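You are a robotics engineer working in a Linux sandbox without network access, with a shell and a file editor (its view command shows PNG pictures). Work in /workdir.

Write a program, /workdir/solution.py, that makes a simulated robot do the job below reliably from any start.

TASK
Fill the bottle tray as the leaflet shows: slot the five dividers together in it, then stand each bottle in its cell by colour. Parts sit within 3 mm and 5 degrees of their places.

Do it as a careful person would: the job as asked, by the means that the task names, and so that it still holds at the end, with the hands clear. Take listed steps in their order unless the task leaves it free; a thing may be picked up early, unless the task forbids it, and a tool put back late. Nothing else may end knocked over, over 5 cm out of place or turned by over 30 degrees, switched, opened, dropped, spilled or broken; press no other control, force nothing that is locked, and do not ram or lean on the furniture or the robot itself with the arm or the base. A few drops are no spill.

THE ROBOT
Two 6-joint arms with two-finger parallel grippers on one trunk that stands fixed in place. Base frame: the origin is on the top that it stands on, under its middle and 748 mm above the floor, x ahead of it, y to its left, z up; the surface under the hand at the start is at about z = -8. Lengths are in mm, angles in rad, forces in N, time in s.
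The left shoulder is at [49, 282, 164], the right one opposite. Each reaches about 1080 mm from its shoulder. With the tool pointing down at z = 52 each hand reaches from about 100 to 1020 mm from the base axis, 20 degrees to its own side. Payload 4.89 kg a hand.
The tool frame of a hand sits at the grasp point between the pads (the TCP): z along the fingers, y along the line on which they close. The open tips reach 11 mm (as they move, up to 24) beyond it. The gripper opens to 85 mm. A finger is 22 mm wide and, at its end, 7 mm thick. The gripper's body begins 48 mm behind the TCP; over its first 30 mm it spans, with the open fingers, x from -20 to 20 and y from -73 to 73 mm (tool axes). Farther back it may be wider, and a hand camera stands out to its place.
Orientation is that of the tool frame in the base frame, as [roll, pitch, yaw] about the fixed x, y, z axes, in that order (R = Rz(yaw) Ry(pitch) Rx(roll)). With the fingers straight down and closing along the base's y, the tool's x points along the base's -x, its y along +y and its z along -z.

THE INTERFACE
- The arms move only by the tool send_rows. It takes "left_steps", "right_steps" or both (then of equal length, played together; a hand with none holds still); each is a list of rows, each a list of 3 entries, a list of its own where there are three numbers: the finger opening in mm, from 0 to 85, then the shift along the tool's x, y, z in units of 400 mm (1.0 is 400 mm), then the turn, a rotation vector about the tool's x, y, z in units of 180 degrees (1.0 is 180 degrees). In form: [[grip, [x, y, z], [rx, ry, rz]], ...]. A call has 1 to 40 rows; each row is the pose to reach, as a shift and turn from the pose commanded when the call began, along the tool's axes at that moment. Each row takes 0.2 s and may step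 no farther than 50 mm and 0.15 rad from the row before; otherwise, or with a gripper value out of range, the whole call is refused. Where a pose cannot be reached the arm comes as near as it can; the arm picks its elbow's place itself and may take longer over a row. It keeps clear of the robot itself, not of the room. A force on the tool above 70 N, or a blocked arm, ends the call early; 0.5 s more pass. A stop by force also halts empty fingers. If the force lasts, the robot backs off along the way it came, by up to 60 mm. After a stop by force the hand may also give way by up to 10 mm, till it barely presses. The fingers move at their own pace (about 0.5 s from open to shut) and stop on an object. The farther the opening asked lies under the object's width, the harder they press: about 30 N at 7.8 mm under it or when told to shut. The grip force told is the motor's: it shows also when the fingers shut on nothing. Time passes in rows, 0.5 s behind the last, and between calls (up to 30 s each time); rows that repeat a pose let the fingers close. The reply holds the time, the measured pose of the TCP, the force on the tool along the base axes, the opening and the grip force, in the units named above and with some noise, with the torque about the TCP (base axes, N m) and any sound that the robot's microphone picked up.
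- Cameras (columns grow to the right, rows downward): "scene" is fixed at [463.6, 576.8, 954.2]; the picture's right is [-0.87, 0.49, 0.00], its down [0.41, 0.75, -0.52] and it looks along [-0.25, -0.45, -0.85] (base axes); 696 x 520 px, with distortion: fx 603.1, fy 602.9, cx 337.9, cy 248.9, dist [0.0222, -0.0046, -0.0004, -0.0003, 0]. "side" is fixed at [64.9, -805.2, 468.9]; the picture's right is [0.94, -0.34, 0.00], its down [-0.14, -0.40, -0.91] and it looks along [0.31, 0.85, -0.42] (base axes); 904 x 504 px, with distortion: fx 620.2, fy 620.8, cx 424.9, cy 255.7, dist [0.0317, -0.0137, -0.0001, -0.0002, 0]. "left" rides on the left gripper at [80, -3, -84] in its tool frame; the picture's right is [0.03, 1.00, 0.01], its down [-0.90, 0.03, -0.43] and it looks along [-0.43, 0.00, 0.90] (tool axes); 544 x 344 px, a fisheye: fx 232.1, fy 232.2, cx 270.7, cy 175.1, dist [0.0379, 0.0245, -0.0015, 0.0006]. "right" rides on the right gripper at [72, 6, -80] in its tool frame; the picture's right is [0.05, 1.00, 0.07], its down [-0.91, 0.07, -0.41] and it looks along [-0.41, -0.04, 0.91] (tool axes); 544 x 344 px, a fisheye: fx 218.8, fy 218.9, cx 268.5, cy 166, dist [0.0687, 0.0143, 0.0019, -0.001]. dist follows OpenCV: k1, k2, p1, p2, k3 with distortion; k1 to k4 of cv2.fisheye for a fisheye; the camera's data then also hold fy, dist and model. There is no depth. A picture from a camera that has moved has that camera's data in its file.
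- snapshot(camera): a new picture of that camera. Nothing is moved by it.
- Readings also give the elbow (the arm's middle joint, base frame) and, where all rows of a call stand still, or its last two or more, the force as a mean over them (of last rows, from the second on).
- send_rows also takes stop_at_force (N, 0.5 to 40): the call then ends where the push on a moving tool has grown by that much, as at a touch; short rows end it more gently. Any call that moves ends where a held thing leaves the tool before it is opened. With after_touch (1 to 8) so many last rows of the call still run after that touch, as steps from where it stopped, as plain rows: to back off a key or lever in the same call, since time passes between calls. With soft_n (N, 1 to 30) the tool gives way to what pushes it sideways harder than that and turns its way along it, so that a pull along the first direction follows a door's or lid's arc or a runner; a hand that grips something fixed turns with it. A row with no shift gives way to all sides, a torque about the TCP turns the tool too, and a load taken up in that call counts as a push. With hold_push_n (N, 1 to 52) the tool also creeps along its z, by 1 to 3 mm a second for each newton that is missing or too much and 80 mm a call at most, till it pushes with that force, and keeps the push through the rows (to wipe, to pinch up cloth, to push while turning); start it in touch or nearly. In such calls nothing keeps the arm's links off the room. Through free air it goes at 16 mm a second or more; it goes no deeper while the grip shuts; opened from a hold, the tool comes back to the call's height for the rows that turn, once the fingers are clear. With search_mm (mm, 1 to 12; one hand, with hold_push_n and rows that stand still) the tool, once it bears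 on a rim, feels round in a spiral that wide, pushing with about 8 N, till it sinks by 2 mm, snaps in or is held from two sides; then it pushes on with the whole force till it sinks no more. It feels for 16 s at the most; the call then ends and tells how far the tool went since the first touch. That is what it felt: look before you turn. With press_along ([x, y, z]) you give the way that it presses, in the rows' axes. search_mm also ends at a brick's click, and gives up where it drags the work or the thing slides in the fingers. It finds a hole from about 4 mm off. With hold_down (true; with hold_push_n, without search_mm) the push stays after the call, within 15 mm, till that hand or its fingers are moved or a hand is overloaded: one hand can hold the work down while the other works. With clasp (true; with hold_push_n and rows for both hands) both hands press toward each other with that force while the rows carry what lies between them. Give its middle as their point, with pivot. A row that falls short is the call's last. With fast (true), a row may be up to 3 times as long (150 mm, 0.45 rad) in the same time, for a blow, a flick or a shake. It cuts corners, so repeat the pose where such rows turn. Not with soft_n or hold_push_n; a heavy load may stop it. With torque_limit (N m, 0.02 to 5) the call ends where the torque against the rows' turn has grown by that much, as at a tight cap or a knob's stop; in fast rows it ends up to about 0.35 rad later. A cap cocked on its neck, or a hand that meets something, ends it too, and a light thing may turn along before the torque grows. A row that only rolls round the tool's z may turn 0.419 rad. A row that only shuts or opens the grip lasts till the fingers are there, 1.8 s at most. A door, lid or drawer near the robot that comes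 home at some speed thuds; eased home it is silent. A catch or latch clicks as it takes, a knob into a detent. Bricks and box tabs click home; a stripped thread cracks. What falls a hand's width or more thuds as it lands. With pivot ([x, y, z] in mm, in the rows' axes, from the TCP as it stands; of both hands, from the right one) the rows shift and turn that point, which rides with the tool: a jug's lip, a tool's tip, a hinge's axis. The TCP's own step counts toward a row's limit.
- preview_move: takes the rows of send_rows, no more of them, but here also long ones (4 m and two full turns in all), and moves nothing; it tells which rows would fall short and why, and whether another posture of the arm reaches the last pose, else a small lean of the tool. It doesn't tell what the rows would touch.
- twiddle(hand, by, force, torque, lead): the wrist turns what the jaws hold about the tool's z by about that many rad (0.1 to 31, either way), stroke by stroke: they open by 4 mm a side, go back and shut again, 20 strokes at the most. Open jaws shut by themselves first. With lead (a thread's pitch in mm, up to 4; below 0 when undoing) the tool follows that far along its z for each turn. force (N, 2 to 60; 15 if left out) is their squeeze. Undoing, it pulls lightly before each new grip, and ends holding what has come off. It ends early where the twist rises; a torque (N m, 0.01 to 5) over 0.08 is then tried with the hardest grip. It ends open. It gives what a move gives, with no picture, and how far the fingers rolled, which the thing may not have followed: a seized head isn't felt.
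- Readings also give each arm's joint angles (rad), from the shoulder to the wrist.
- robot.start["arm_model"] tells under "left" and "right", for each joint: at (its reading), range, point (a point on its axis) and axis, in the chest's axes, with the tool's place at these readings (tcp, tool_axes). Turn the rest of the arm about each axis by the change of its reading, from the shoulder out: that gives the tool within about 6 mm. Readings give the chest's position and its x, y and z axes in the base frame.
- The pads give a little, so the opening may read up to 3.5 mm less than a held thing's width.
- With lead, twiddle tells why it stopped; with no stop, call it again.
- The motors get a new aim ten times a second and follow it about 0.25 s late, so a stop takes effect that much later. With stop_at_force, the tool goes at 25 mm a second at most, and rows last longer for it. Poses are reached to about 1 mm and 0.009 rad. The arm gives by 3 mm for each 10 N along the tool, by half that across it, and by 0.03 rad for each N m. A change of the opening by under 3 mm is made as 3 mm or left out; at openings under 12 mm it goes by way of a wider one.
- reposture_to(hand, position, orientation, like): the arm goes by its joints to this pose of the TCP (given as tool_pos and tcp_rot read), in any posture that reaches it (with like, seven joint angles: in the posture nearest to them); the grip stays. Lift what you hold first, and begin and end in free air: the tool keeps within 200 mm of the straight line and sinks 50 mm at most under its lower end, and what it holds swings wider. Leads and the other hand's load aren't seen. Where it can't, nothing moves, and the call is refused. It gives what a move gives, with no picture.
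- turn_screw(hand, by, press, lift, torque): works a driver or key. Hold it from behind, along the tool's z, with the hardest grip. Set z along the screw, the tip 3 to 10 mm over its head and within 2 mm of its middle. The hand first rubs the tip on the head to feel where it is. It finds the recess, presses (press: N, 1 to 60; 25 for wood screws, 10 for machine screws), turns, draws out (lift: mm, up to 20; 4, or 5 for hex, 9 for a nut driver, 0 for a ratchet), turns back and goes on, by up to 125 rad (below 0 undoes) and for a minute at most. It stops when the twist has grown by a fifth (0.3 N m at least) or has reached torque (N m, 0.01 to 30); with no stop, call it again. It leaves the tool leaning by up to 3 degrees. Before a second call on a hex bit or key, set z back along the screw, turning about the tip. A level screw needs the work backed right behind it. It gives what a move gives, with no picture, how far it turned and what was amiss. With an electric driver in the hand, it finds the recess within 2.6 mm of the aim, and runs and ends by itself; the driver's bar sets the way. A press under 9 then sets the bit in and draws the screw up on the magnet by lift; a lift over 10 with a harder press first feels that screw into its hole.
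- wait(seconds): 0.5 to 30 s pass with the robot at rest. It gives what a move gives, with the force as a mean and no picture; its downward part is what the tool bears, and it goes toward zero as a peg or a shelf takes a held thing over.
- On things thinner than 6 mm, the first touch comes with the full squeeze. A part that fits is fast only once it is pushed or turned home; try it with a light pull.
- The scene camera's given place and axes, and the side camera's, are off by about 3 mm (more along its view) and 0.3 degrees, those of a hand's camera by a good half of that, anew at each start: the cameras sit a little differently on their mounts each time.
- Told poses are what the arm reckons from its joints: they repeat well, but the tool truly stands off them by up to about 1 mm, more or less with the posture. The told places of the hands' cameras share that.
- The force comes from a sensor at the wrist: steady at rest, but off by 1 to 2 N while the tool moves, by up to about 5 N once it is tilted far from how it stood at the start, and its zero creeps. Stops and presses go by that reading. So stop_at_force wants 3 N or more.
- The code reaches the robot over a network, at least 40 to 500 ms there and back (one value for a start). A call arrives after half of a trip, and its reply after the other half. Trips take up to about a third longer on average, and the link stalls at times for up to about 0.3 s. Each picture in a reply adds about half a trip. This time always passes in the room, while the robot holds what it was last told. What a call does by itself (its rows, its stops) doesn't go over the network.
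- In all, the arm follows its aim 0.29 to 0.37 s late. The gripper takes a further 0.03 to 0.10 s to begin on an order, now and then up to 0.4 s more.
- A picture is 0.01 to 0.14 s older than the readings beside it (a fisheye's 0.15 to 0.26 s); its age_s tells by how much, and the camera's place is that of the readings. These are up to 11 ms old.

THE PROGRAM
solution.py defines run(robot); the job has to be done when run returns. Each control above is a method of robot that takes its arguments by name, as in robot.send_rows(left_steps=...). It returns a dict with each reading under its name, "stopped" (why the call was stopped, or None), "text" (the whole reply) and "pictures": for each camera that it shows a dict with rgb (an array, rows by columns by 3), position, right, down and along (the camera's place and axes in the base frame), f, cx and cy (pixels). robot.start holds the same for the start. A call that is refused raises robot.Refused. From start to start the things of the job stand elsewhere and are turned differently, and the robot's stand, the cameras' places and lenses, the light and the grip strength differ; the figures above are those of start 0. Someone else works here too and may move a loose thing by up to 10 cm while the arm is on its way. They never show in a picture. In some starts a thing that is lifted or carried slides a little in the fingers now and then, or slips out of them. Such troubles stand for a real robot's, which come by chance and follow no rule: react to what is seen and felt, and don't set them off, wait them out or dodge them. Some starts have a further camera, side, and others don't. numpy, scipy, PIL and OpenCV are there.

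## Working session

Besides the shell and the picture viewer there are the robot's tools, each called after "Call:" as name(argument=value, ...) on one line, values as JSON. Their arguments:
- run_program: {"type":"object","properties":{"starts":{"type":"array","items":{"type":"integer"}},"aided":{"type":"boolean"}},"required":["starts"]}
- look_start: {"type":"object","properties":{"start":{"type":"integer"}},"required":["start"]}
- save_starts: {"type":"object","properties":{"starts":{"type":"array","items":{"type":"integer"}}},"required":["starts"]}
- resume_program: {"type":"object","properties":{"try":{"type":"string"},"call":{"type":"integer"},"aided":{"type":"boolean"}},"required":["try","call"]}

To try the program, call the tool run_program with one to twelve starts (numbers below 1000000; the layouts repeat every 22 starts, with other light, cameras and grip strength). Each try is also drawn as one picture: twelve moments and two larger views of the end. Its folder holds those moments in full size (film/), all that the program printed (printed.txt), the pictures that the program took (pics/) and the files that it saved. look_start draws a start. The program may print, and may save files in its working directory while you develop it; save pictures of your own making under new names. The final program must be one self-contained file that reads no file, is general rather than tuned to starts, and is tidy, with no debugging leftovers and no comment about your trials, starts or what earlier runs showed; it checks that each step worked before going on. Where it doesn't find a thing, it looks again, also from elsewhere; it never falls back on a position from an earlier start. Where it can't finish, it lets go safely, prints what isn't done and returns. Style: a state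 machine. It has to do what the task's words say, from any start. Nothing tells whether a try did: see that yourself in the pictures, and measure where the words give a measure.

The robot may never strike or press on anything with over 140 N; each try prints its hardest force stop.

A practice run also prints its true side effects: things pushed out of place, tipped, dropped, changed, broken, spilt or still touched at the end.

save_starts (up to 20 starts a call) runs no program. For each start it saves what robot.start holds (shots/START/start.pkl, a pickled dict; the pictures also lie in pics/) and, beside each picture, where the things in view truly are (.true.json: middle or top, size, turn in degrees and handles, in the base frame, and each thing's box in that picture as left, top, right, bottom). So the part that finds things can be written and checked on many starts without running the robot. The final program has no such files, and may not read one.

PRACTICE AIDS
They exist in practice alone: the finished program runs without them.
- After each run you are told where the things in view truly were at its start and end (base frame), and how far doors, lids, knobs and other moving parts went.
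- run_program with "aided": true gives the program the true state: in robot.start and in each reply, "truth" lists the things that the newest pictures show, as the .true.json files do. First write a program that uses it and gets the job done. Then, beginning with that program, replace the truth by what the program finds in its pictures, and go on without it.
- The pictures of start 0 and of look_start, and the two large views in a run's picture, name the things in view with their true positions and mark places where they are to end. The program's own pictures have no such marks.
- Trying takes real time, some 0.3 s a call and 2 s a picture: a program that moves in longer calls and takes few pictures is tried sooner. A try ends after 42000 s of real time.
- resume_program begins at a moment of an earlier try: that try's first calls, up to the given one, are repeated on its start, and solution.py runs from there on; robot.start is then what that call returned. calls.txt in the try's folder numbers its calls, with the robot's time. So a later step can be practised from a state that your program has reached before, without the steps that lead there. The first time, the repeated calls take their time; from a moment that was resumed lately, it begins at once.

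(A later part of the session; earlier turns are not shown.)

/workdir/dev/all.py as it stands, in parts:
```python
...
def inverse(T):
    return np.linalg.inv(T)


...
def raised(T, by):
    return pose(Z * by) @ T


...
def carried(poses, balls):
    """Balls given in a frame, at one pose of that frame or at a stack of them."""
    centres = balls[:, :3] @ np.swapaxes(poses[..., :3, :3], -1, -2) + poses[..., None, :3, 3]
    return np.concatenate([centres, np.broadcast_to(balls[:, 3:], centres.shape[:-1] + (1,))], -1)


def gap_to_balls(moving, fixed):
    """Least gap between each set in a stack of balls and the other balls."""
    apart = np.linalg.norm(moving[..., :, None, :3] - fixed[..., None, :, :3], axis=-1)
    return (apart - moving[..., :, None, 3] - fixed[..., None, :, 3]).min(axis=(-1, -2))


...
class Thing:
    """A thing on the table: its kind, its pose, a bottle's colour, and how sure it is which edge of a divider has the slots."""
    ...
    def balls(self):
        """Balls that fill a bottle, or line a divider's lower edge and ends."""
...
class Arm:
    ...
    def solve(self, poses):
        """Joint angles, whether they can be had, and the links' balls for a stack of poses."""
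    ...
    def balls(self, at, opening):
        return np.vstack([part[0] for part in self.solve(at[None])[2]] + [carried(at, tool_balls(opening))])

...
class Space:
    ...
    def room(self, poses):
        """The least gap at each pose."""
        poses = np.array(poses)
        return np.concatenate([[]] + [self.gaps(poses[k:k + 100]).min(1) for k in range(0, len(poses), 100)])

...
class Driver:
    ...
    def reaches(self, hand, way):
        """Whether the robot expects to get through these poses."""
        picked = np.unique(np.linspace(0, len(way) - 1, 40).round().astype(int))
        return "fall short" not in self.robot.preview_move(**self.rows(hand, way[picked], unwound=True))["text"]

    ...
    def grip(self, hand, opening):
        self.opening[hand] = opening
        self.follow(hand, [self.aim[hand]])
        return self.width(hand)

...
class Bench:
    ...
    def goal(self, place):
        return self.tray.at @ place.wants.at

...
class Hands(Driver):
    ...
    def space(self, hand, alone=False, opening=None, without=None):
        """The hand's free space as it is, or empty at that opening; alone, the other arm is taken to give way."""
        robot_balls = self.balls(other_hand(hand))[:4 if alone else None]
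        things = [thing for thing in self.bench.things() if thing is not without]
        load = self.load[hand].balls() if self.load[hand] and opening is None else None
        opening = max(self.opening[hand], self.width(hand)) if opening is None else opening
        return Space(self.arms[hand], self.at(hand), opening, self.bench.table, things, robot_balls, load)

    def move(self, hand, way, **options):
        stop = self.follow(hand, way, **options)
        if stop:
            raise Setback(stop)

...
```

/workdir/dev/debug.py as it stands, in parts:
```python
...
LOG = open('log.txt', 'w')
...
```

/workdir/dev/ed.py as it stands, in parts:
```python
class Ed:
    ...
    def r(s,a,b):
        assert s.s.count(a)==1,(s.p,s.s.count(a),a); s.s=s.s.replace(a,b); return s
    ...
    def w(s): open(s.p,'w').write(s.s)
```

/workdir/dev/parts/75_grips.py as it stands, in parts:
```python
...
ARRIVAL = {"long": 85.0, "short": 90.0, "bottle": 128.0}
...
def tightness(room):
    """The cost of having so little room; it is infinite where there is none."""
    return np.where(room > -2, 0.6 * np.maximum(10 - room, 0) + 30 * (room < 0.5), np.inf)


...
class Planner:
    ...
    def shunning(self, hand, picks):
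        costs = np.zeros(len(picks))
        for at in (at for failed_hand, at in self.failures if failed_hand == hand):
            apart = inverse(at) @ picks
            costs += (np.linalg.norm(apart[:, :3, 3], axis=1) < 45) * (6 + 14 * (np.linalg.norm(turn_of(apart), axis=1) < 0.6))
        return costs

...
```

```bash
cd /workdir/dev; cat > e4.py <<'E'
from ed import Ed
Ed('parts/40_fit.py').r('''> half[axis]
    rows = []
''','''> half[axis]
    rows = [np.zeros((0, 10))]
''').w()
Ed('parts/80_job.py').r('''        except (Setback, self.hands.robot.Refused) as setback:
''','''        except Exception as setback:
''').r('''            return self.put_down
        move.part.at = entry''','''            return self.put_down
        if not hands.reaches(move.hand, np.array([entry, seat])):
            return self.hand_over
        move.part.at = entry''').w()
Ed('parts/75_grips.py').r('''    def pick_costs(self''','''    def shoulder_room(self, hand, tool, poses):
        """The least gap between the arm's shoulder and the part, held with the tool at that pose, on its way up from each of the poses."""
        load = carried(inverse(tool), Thing(self.part.kind, np.eye(4)).balls())
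        way = [raised(poses, by) for by in (40, 100)]
        return np.min([gap_to_balls(carried(at, load), self.hands.arms[hand].solve(at)[2][0][:, :7]) for at in way], axis=0)

    def pick_costs(self''').r('''        costs = tightness(np.min([space.room(poses) for poses in way], axis=0)) + self.shunning(hand, picks)
''','''        rooms = [space.room(poses) for poses in way] + [self.shoulder_room(hand, grip.taking, picks)]
        costs = tightness(np.min(rooms, axis=0)) + self.shunning(hand, picks)
''').r('''        puts = self.bench.goal(self.place) @ self.spins @ (grip.tool if tool is None else tool)
''','''        tool = grip.tool if tool is None else tool
        puts = self.bench.goal(self.place) @ self.spins @ tool
''').r('''        return tightness(np.min([space.room(raised(puts, share * ARRIVAL[self.part.kind])) for share in (0, 0.5, 1)], axis=0))
''','''        rooms = [space.room(raised(puts, share * ARRIVAL[self.part.kind])) for share in (0, 0.5, 1)]
        return tightness(np.min(rooms + [self.shoulder_room(hand, tool, puts)], axis=0))
''').w()
Ed('debug.py').r('''    state = job.survey
    try:''','''    import builtins, sys
    def spy(*a, **k):
        if 'file' not in k:
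            builtins.print('      !!', *a, file=LOG, flush=True); e = sys.exc_info()[1]
            if e and not isinstance(e, Setback): builtins.print(traceback.format_exc(), file=LOG); builtins.print('BUG')
            if 'INJECTED' in str(a): return
        builtins.print(*a, **k)
    globals()['print'] = spy
    state = job.survey
    try:''').w()
E
python e4.py; (python dry.py 0 1 2 3 4 5 6 7 8 9 10 > /tmp/a.txt &  python dry.py 11 12 13 14 15 16 17 18 41 20 21 > /tmp/b.txt; wait); cat /tmp/a.txt /tmp/b.txt | grep -v "is filled"; sh lg.sh 023_start125 | grep -B2 -A3 -E "approach (err[^ ]* .*)? ?0\.[0-4]|approach $" | sed -E 's/ dir\[[^]]*\]//; s/ bottle//g' | cut -c1-150
```

```text
0 GR sL11 sR sL sL bR11 bR bR bR bR bR bL bR bR bR t=506 cpu 6 worst 0.8
1 GL sL sL sL sL bR6 bR bR bR bR bR bR bR bR- bR t=551 cpu 10 worst 3.5
2 GL sL sL sL sL bR11 bR6 bR bR bR bR bR bR bR bL t=501 cpu 13 worst 5.0
3 GL sR sL sL sL bR6 bR bR bR bR bR bR bR bR bL t=498 cpu 5 worst 0.3
4 GL sL sL sL sL bR6 bR bR bR bR bR bL bR bR bL t=557 cpu 5 worst 0.7
5 GR sR sL11 sL sL bR6 bR bR bR bR bR bR bR bR bR t=533 cpu 5 worst 0.3
6 GL sL sL sL sL bR16 bR bR bR bR bR bR bR bR bR t=516 cpu 6 worst 0.7
7 GL sL sL sL sL bR11 bR bR bR bR bR bR bR bR bR t=531 cpu 6 worst 0.7
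8 GL sL sL sL sL bR11 bR bR bR bR bR bR bR bR bL t=523 cpu 5 worst 0.7
9 GL18-k0.13 sL6- sL11-k0.07 sL11-k0.29 sL6-k0.52 bL- bL- bL- bL- bL- bL- bL- bL- bL- bL- t=434 cpu 6 worst 0.7
10 GL sL sL sL sL bR bR bR bR bL bR bR bR bR bR t=538 cpu 6 worst 0.8
11 GL sR sL sL sL bR6 bR bR bR bR bR bR bR bL bR t=505 cpu 5 worst 0.4
Not in place: yellow bottle
12 GL sL sL sL sL bR bR bR bR bR bR bR bR bR t=490 cpu 8 worst 1.0
13 GL sL sL sL sL bL bR11 bR bR bR bR bR bR bR bR t=494 cpu 6 worst 0.8
14 GL sL sL sL sL bR bR bR bR bR bR bR bR bR bR t=527 cpu 5 worst 0.7
15 GL sL sL sL sL bR bR bR bR bR bR bR bR bR bR t=517 cpu 5 worst 0.8
16 GR sL sL6 sL sL bR6 bR bR- bR bR bR bR bR bR bR t=594 cpu 19 worst 3.3
17 GL sL sL sL sL bR6 bR bR bR bR bR bR bR bR bR t=502 cpu 5 worst 0.7
18 GL sR sR sL sL bR bR bR bR bR bR bR bR bR bR t=503 cpu 6 worst 0.8
41 GR sR sR sL sL bR bR bR bR bR bR bR bR bR- bL t=512 cpu 10 worst 2.9
20 GL sL6 sL sL sL bR6 bR6 bR bR bR bR bR bR bR bR t=493 cpu 4 worst 0.3
21 GL sL sL sL sL bR6 bR bR bR bR bR bR bR bR bR t=501 cpu 6 worst 0.9
 105 11 calibrate miss [] []
 105 17 choose long at [347.9 298.3 30.8] by left w4 p[ 0. 46.] cost 2.2 
 113 17 approach err[ 0.4 -0.9 -0.2] tilt 0.0/0 1.00/1.00/178 d[ 0.5 -0.3 0. -0. -0. -0. ]
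 123 18 grasp 
 stop left [324.2 196.1 179.6] F [0.6 0.7 0.5] w 0.0 INJECTED: the held thing left the tool [] short 35.8
 152 18 search miss [('long', None)] [] leads [([344. , 304.1, 23.4])]
--
 181 29 examine miss [] [('long', ([344. , 304.1, 23.8]), '')]
 181 29 choose long at [344. 304.1 23.8] by right w54 p[96. 27.] cost 52.0 RELAY 
 200 29 approach err[ 0. -0.9 -0.2] tilt 90.1/90 1.00/1.00/70 d[-0.9 0. 0.9 -0.1 0.2 0. ]
 210 30 grasp 
 224 30 hand_over long at [340.2 -0.3 246.1] by left w4 p[ 0. 46.] cost 0.0 err[ 0.2 -0.3 0.1] tilt 45.0/45 0.95/0.97/149 d[-0.5 0.8 0.3 0.1 -0. 0.9]
 235 32 grasp 
--
 289 37 inspect miss [] []
 289 40 choose short at [345.2 370. 38.8] by left w4 p[20. 58.] cost 2.7 
 293 40 approach err[ 0.4 -0.8 -0.2] tilt 0.0/0 0.95/0.72/80 d[ 0.2 0.1 0. -0. -0. -0.1]
 303 41 grasp 
 stop left [292.6 135.8 161.4] F [ 1. 0.2 -0.1] w 0.0 INJECTED: the held thing left the tool [] short 0.6
 337 41 search miss [('short', None)] [] leads [([317. , 161.5, 54.4])]
--
 389 52 inspect miss [] [('short', ([317. , 161.5, 54.5]), 'err[-0. -0.5 -0.5] tilt 87.7/87')]
 389 55 choose short at [317. 161.5 54.5] by left w70 p[28. 35.] cost 52.7 RELAY 
 415 55 approach err[-0. -0.5 -0.5] tilt 87.7/87 0.99/0.95/76 d[ 0.4 -0.2 -0.3 0.1 0. -0.4]
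 425 56 grasp 
 435 56 hand_over short at [340.3 -0.1 246.1] by right w4 p[20. 58.] cost 2.4 err[-0.7 -0.1 0.1] tilt 44.4/44 0.89/0.68/88 d[-0.2 -0.8 -0.1 -0.5 -0.2 
 445 58 grasp 
--
 496 62 check off [0.9 0.6] 1.00/0.99/54 true err[-0.1 -0.2 -0.2] tilt 0.0/0
 496 63 choose short at [346.6 334. 38.8] by left w4 p[20. 58.] cost 2.6 
 502 63 approach err[-0.1 -1. -0.2] tilt 0.0/0 0.99/0.99/80 d[ 0.4 -0. -0. -0. 0. -0.1]
 512 64 grasp 
 527 64 show 
 530 64 align err[-1.2 -0.4 0.3] tilt 0.3/1 0.85/0.95/136 d[ 0.2 -0.2 0.8 -0.3 0. -0. ] n6 W 
--
 553 68 check off [-0.6 -0.3] 1.00/0.99/54 true err[-0.5 -0.1 -0.2] tilt 0.0/0
 553 69 choose short at [350.6 256.4 38.8] by left w4 p[20. 58.] cost 6.2 
 556 69 approach err[ 0.1 -3.8 -0.2] tilt 0.0/5 0.85/0.99/80 d[-0.5 -0.3 -0. -0. -0. -0.2]
 566 70 grasp 
 580 70 show 
 583 70 align err[-1.1 -0.6 0.4] tilt 0.3/1 0.88/0.67/135 d[0.2 0.2 0.3 0. 0.4 0.1] n6 W 
--
 606 74 check off [ 0. -0.5] 1.00/0.99/54 true err[-1.3 -0.4 -0.2] tilt 0.0/0
 606 75 choose short at [351.4 225.9 38.8] by left w4 p[20. 58.] cost 2.6 
 609 75 approach err[-0.6 4.9 -0.2] tilt 0.0/0 0.14/0.27/57 d[ 0.4 2.6 0. 0. 0. -0.3]
 631 76 search miss [] []
 631 82 examine miss [] []
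 631 82 choose 
 654 82 inspect miss [] []
 654 85 choose short at [351.4 220.3 38.8] by left w4 p[20. 58.] cost 9.6 
 666 85 approach err[-0.9 -0.5 -0.2] tilt 0.0/0 0.95/0.72/79 d[-0.3 0.2 -0. 0. -0. -0.4]
 676 86 grasp 
 stop left [371.3 220.7 160.8] F [ 0.7 0.5 -0.1] w 0.0 INJECTED: the held thing left the tool [] short 1.0
 700 86 search miss [] []
--
 724 92 inspect miss [] []
 724 95 choose short at [352.7 219.8 38.8] by left w4 p[20. 58.] cost 9.6 
 736 95 approach err[-1.3 -0.8 -0.2] tilt 0.0/0 0.96/0.83/80 d[-1. 0.4 -0. 0. -0. -0.3]
 746 96 grasp 
 755 96 show 
 758 96 align err[-0.1 -0.7 -0.1] tilt 0.6/1 0.77/0.81/135 d[-0.1 -0.2 -0.1 -0.1 0.4 0. ] n6 W 
--
 781 100 check off [ 0.4 -0. ] 1.00/0.99/54 true err[-0.4 -0.3 -0.2] tilt 0.0/0
 781 101 choose red at [ 124.6 -211.3 47.8] by right w24 p[ 0. 96.] cost 0.4 
 787 101 approach err[ 0.4 0.7 -0.2] tilt 0.0/0 0.73/0.71/74 d[-0.1 1. -0. -0. -0. -0. ]
 797 102 grasp 
 stop right [ 123.9 -210.2 233.7] F [-0.5 -1.3 -0.5] w 0.0 INJECTED: the held thing left the tool [] short -2.8
 844 102 search miss [] []
--
 868 108 inspect miss [] []
 868 111 choose red at [ 123. -210.5 47.8] by right w24 p[ 0. 96.] cost 0.5 
 872 111 approach err[-0.1 -0.1 -0.2] tilt 0.0/0 0.70/0.70/74 d[ 0.8 0.4 -0. -0. -0. -0. ]
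 882 112 grasp 
 896 112 show 
 900 112 align err[ 0.1 -0.1 -0.2] tilt 0.2/1 0.86/0.86/97 d[-0.2 -0.1 0.2 0. -0.2 0. ] n6 W 
--
 917 116 check off [0.4 1.9] 0.79/0.81/57 true err[-0.8 -0.4 -0.2] tilt 0.0/0
 917 117 choose red at [344.2 145.6 51.8] by left w24 p[ 0. 96.] cost 0.1 ENGAGED 
 926 117 approach err[-0.7 -1. -0.2] tilt 0.0/0 0.95/0.93/66 d[ 0.6 0.2 0. 0. -0. -0. ]
 936 118 grasp 
 stop left [343.2 145.3 108.4] F [1.8 0.1 1.6] w 23.7 the force [] short 6.0
 946 118 check off [0.4 0.6] 0.84/0.83/64 true err[-0.7 -0.3 -0.2] tilt 0.0/0
 946 119 choose white at [ 263.7 -330.4 47.8] by right w24 p[ 0. 96.] cost 0.4 
 950 119 approach err[-0.4 0.8 -0.2] tilt 0.0/0 0.89/0.88/74 d[ 1.9 -1.8 0. 0. 0. 0. ]
 960 120 grasp 
 970 120 show 
 974 120 align err[-0.2 0.1 0.3] tilt 0.4/1 0.88/0.90/102 d[ 0.3 0. 0.1 -0. 0.1 -0. ] n6 W 
--
 988 124 check off [0.1 0.1] 0.77/0.84/64 true err[-0.2 0.7 -0.2] tilt 0.0/0
 988 125 choose blue at [ 197.8 -222.9 47.8] by right w24 p[ 0. 96.] cost 0.4 
 998 125 approach err[ 0.3 -0.2 -0.2] tilt 0.0/0 0.74/0.78/74 d[ 0.5 -0.3 -0. 0. -0. -0. ]
 1007 126 grasp 
 1016 126 show 
 1020 126 align err[-0.7 -0.2 0.4] tilt 0.6/1 0.67/0.67/107 d[-0.3 0.1 -0. 0. -0.3 0. ] n6 W 
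--
 1037 130 check off [-0.1 0. ] 0.80/0.92/55 true err[ 0.4 -0.3 -0.2] tilt 0.0/0
 1037 131 choose green at [ 269.9 -263.1 47.8] by right w24 p[ 0. 96.] cost 0.1 
 1046 131 approach err[-0.1 -0.1 -0.2] tilt 0.0/0 0.49/0.58/74 d[-0.6 0. -0. -0. -0. -0. ]
 1068 132 search miss [('bottle', 'green')] [] leads [([ 271.1, -263.9, 46.4])]
 1097 138 examine miss [] []
 1097 143 examine miss [] []
--
 1120 143 inspect miss [] []
 1120 146 choose green at [ 270.9 -263.7 46.4] by right w24 p[ 0. 96.] cost 6.2 
 1126 146 approach err[ 1.4 -0.7 -1.6] tilt 1.5/0 0.62/0.64/74 d[ 0.2 0.4 -0. 0. 0. 0. ]
 1136 147 grasp 
 stop right [317.9 52.9 236.4] F [-1.2 -1.5 0.4] w 0.0 INJECTED: the held thing left the tool [] short -0.1
 1168 147 search miss [('bottle', 'green'), ('bottle', 'white')] [] leads [([449.4, 19.4, 16.2]), ([370.8, -86.1, 16.2])]
--
 1229 158 inspect miss [] [('green', ([369.2, -87.6, 16.4]), 'err[-0.8 -0.6 0.4] tilt 91.5/90'), ('white', ([448.7, 18.4, 16.6]), 'err[-0.3 -0.6 0.6] 
 1229 161 choose green at [369.2 -87.6 16.4] by right w24 p[ 0. 96.] cost 40.3 
 1234 161 approach err[ 0.4 0.3 -0.3] tilt 91.6/90 0.69/0.83/74 d[-0.7 -1.4 0.3 -0.1 -0.1 0. ]
 stop right [ 409.7 -115.5 28.8] F [-1.9 -1.1 1.2] w 48.1 the force [] short 3.1
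 1248 162 grasp 
 1264 162 show 
--
 1288 166 check off [ 0.6 -0.5] 0.57/0.83/56 true err[ 0.3 -0.1 -0.2] tilt 0.0/0
 1288 167 choose white at [448.7 18.4 16.6] by left w24 p[ 0. 96.] cost 21.6 
 1300 167 approach err[-0.1 -0.6 1.6] tilt 91.1/90 0.90/0.88/70 d[ 1. 0.1 0.1 0.1 -0. 0. ]
 1310 168 grasp 
 1324 168 show 
 1328 168 align err[-1.6 -0.3 -0.3] tilt 0.4/0 0.79/0.84/124 d[ 1.3 -0.1 0.3 -0.1 0.3 0. ] n6 W 
--
 1345 172 check off [-0.5 -0.7] 0.89/0.89/61 true err[-0.9 -0.4 -0.2] tilt 0.0/0
 1345 173 choose yellow at [ 465.9 -274.3 47.8] by right w24 p[ 0. 96.] cost 0.0 
 1350 173 approach err[-0.4 0.2 -0.2] tilt 0.0/0 0.75/0.84/76 d[-0.3 -0.5 0. -0. -0. 0. ]
 1360 174 grasp 
 1374 174 show 
 1378 174 align err[ 0.1 -0.8 0.3] tilt 0.3/1 0.89/0.91/100 d[0.1 0.3 0.1 0. 0.1 0. ] n6 W 
--
 1395 178 check off [-0.6 0.8] 0.91/0.93/54 true err[-1.3 -0.7 -0.2] tilt 0.0/0
 1395 179 choose red at [ 258.8 -134. 47.8] by right w24 p[ 0. 96.] cost 0.2 
 1399 179 approach err[-0.1 -0. -0.2] tilt 0.0/0 0.72/0.69/74 d[-0.9 0. -0. 0. -0. 0. ]
 1409 180 grasp 
 1423 180 show 
 1428 180 align err[ 0.1 -0. -0.4] tilt 0.3/0 0.80/0.79/105 d[ 0.3 -0.4 0.2 -0.1 0. 0. ] n6 W 
--
 1444 184 check off [-0.6 0.5] 0.81/0.76/59 true err[-0.9 0.2 -0.2] tilt 0.0/0
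 1444 185 choose blue at [ 388. -246.3 47.8] by right w24 p[ 0. 96.] cost 0.2 
 1454 185 approach err[-0.3 0.1 -0.2] tilt 0.0/0 0.78/0.86/74 d[-1.3 -0.6 -0. -0. -0. 0. ]
 1464 186 grasp 
 1475 186 show 
 1479 186 align err[ 0.4 -0.5 0.3] tilt 0.3/0 0.72/0.76/98 d[ 0. -0.1 -0.6 -0.1 -0.2 0. ] n6 W 
--
 1495 190 check off [ 0.6 -0.4] 0.80/0.89/56 true err[-0.6 0.1 -0.2] tilt 0.0/0
 1495 191 choose green at [112.1 -29.2 47.8] by right w24 p[ 0. 96.] cost 0.2 
 1499 191 approach err[ 0.8 0.2 -0.2] tilt 0.0/0 0.75/0.81/76 d[ 0.7 0.4 -0. 0. -0. -0. ]
 1509 192 grasp 
 1523 192 show 
 1529 192 align n172 W 
--
 1547 196 check off [ 1.4 -0.5] 0.74/0.87/54 true err[ 0.5 1.4 -0.2] tilt 0.0/0
 1547 197 choose yellow at [ 452.2 -167.3 47.8] by right w24 p[ 0. 96.] cost 0.2 
 1551 197 approach err[ 0.2 0.3 -0.2] tilt 0.0/0 0.77/0.87/74 d[ 0.1 -0.4 0. -0. -0. 0. ]
 1558 198 grasp 
 stop right [ 416.3 -108.5 234.5] F [-1.2 -0.7 -1.2] w 0.0 the held [] short -2.0
 1596 198 search miss [('bottle', 'yellow')] [] leads [([351.7, -34. , 15.7])]
--
 1751 223 inspect miss [] [('yellow', ([363.7, -36.1, 16.4]), 'err[-0.3 -1.1 0.4] tilt 90.0/90')]
 1751 226 choose yellow at [363.7 -36.1 16.4] by left w40 p[ 0. 20.] cost 56.6 RELAY 
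 1764 226 approach err[ 0.3 -1. 0.6] tilt 90.2/90 0.83/0.86/64 d[ 0.2 0.5 0.1 0.1 -0.2 0. ]
 1774 227 grasp 
 1790 227 hand_over yellow at [341.4 -1.5 245.6] by right w24 p[ 0. 96.] cost 0.0 err[0.4 0.5 0.6] tilt 45.2/45 0.74/0.66/104 d[-0.8 -0.3 0.5 0.3 
 1801 229 grasp 
```

```bash
cd /workdir && ls && ls dev && cat dev/build.sh && cat dev/debug.py && wc -l dev/parts/*.py
```

```text
dev
log.txt
pics
runs
shots
solution.py
start0
all.py
build.sh
cam0.py
cases.pkl
collect.py
common.py
d1.txt
d2.txt
debug.py
dry.py
e1.py
e2.py
e3.py
e4.py
ed.py
hue.py
leaf.pkl
lg.sh
lib0.py
lost.py
m1.png
m2.png
mk_leaf.py
mont.py
parts
parts_v1
parts_v2
show.py
show2.py
solution_base1.py
t1.py
t2.py
t3.py
t4.py
t5.py
t6.py
t7.py
t_carry.py
t_col.py
t_dim.py
t_dim2.py
t_drag.py
t_fall.py
t_find.py
t_flat.py
t_held.py
t_ik.py
t_leaf.py
t_off.py
t_oor.py
t_press.py
t_rack.py
t_relay.py
t_show.py
t_skew.py
t_slot.py
t_slotev.py
t_slotev2.py
t_stuck.py
t_surv.py
t_touch.py
t_tray.py
t_z.py
tr.py
cd /workdir; if [ "$1" = final ]; then cat dev/parts/*.py > solution.py; else cat dev/parts/*.py dev/debug.py > solution.py; fi; python -c "import solution" && wc -l solution.py


# ======================= development wrapper (not part of the final program)
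import pickle, time, traceback
np.set_printoptions(precision=1, suppress=True, linewidth=200)
TRUE_NAME = {'floor polish bottle': 'red bottle', 'lemon oil bottle': 'yellow bottle', 'pine wash bottle': 'green bottle', 'rinse aid bottle': 'blue bottle', 'silver dip bottle': 'white bottle'}
INJECT = [dict(long=0.25, short=0.4, bottle=0.25, rows=(2, 22), most=5)]
LOG = open('log.txt', 'w')
def log(*a): print(*a, file=LOG, flush=True)
def run(robot):
    if int(abs(robot.start['left_tool_pos'][0]) * 10) % 2: robot.start['pictures'].pop('side', None); log('no side camera')
    job = Job(robot); hands, bench = job.hands, job.bench; shots = []; cur = {'state': '', 'truth': [], 'fits': []}
    def picture(camera):
        rep = robot.snapshot(camera=camera); p = rep['pictures'][camera]; cur['truth'] = (cur['truth'] if cur.get('t') == hands.reading['time_s'] else []) + (rep.get('truth') or []); cur['t'] = hands.reading['time_s']
        q = dict(p); q['rgb'] = cv2.imencode('.png', p['rgb'])[1]
        shots.append(dict(cam=camera, tag=cur['state'], pic=q, at={h: hands.at(h) for h in HANDS}, width={h: hands.width(h) for h in HANDS}, truth=rep.get('truth'),
                          things=[(t.kind, t.at.copy(), t.colour) for t in bench.things()], table=bench.table, mounts={k: m.copy() for k, m in bench.mounts.items()},
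                          placed=[bool(p.part) for p in bench.places], focus=job.focus, part=job.move and (job.move.part.kind, job.move.part.colour),
                          load={h: l and l.at.copy() for h, l in hands.load.items()}))
        return p
    hands.picture = picture
    fit_init = Fit.__init__
    def logged(self, *a, **k):
        fit_init(self, *a, **k); cur['fits'].append(self)
    Fit.__init__ = logged
    follow = hands.follow
    def follow_logged(hand, way, **k):
        s = follow(hand, way, **k)
        snd = [l for l in hands.reading['text'].split('\n') if 'sound' in l.lower() or 'heard' in l.lower()]
        if s or snd or 'hold_push_n' in k or job.move and job.move.grip.slack and cur['state'] in ('grasp', 'lift') and hands.opening[hand] == 0: log('      stop', hand, hands.at(hand)[:3, 3], 'F', np.array(hands.reading[hand + '_wrist_force']), 'w', hands.width(hand), 'HARD' if 'limit' in (s or '') else (s or '')[:40], snd + [l[50:] for l in hands.reading['text'].split('\n') if 'out of reach' in l], 'short %.1f' % (hands.at(hand)[2, 3] - way[-1][2, 3]))
        return s
    hands.follow = follow_logged
    reaches = hands.reaches
    def reaches_logged(hand, way):
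        ok = reaches(hand, way)
        if not ok: log('      stop PREVIEW', hand, way[0][:3, 3], way[-1][:3, 3], len(way), robot.preview_move(**hands.rows(hand, np.array(way)[:40], True))['text'][:200])
        return ok
    hands.reaches = reaches_logged
    rng = np.random.default_rng(int(abs(robot.start['right_tool_pos'][0] + robot.start['pictures']['left']['f']) * 100)); send = robot.send_rows; inj = {'load': None, 'left': None, 'n': 0}
    odds = INJECT[rng.integers(len(INJECT))] if INJECT and robot.start['left_tool_pos'][1] < 700 else dict(until=5); log('inject', odds)
    class Proxy:
        def __getattr__(self, n): return getattr(robot, n)
        def send_rows(self, **k):
            m = job.move; key = m and m.hand + '_steps'
            if m and hands.load[m.hand] and key in k and cur['state'] in ('grasp', 'lift', 'carry'):
                if inj['load'] is not hands.load[m.hand]:
                    inj['load'] = hands.load[m.hand]; inj['left'] = int(rng.integers(*odds.get('rows', (2, 14)))) if rng.random() < odds.get(m.part.kind, 0) and inj['n'] < odds.get('most', 99) and cur['state'] != 'carry' and bench.rests(m.part) else None
                if inj['left'] is not None:
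                    rows = k[key]; n = inj['left']; inj['left'] -= len(rows)
                    if n < len(rows):
                        inj['left'] = None; inj['n'] += 1; rows = rows[:n] + [[m.grip.width + 14] + r[1:] for r in (rows[n:] + rows[-1:] * 3)[:3]]
                        send(**{key: rows}); rep = send(**{key: [[0.0, [0, 0, 0], [0, 0, 0]]]}); rep['stopped'] = 'INJECTED: the held thing left the tool'; return rep
            return send(**k)
    hands.robot = Proxy()
    hands.robot.Refused = robot.Refused
    def err(t):
        name = 'bottle tray' if t.kind == 'tray' else t.name
        c = [x for x in cur['truth'] if TRUE_NAME.get(x['name'], x['name']) == name]
        if not c: return ''
        x = min(c[::-1], key=lambda x: np.linalg.norm(t.middle - x['centre']))
        return 'err%s tilt %.1f/%s' % (t.middle - x['centre'], np.degrees(t.tilt), x.get('tilt'))
    import builtins, sys
    def spy(*a, **k):
        if 'file' not in k:
            builtins.print('      !!', *a, file=LOG, flush=True); e = sys.exc_info()[1]
            if e and not isinstance(e, Setback): builtins.print(traceback.format_exc(), file=LOG); builtins.print('BUG')
            if 'INJECTED' in str(a): return
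        builtins.print(*a, **k)
    globals()['print'] = spy
    state = job.survey
    try:
        while state:
            name = cur['state'] = state.__name__; cur['fits'] = []; cur['truth'] = []; t0 = time.time(); n0 = len(shots)
            state = job.step(state); m = job.move; out = ''
            own = [f for f in cur['fits'] if m and (f.thing is m.part or f.thing.at is m.part.at)]; tf = [f for f in cur['fits'] if f.thing.kind == 'tray']
            fs = lambda F: ' '.join('%.2f/%.2f/%d' % (f.support, f.end_support, f.count) for f in F[-2:])
            if name in ('survey', 'feel', 'calibrate', 'search', 'inspect', 'examine') and bench.tray: out = 'table %.1f tray %s %s missing %s leaflet %s %s' % (bench.table, err(bench.tray), fs(tf), [s for s in STOCK if bench.missing(*s)], bench.knows_cells(), [(p.name, p.middle, err(p)) for p in bench.loose if not bench.rests(p)]) + (' leads %s' % [l.middle for l in job.leads] if job.leads else '')
            if name in ('choose', 'hand_over') and m: out = '%s at %s by %s w%d p%s dir%s cost %.1f %s%s ' % (m.part.name, m.part.middle, m.hand, m.grip.width, m.grip.point[::2], m.grip.tool[:3, 2], m.cost, 'RELAY' * (m.end_spin is None) + 'skew%.2f' % (m.grip.slack / 22) * bool(m.grip.slack), 'ENGAGED' * int(m.engaged))
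            if name in ('approach', 'align', 'hand_over', 'show') and own: out += '%s %s d%s' % (err(m.part), fs(own), own[-1].state[:6] * [1, 1, 1, 57, 57, 57])
            if name == 'align' and m: out += ' n%d %s' % (len(cur['fits']), 'W' if m.watched else '-')
            if name in ('align', 'check') and tf: out += ' | tray %s %s' % (err(bench.tray).split('tilt')[0], fs(tf))
            if name == 'check' and own: out += ' off %s %s true %s' % (own[-1].state[:2], fs(own), err(m.part))
            if odds.get('until') and sum(bool(p.part) for p in bench.places) >= odds['until'] and name == 'check': state = job.finish
            log('%5.0f %3d %-9s %4.1fs %s' % (hands.reading['time_s'], n0, name, time.time() - t0, out))
    except Exception:
        log(traceback.format_exc()); print(traceback.format_exc()[-600:])
    finally:
        Fit.__init__ = fit_init
        pickle.dump(dict(shots=shots, start={k: v for k, v in robot.start.items() if k != 'pictures'}), open('shots.pkl', 'wb'))
   165 dev/parts/00_head.py
    91 dev/parts/10_arm.py
   192 dev/parts/20_plan.py
   152 dev/parts/30_view.py
   271 dev/parts/40_fit.py
   123 dev/parts/50_find.py
   197 dev/parts/55_fallen.py
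   243 dev/parts/60_bench.py
   154 dev/parts/70_hands.py
   269 dev/parts/75_grips.py
   483 dev/parts/80_job.py
  2340 total
```

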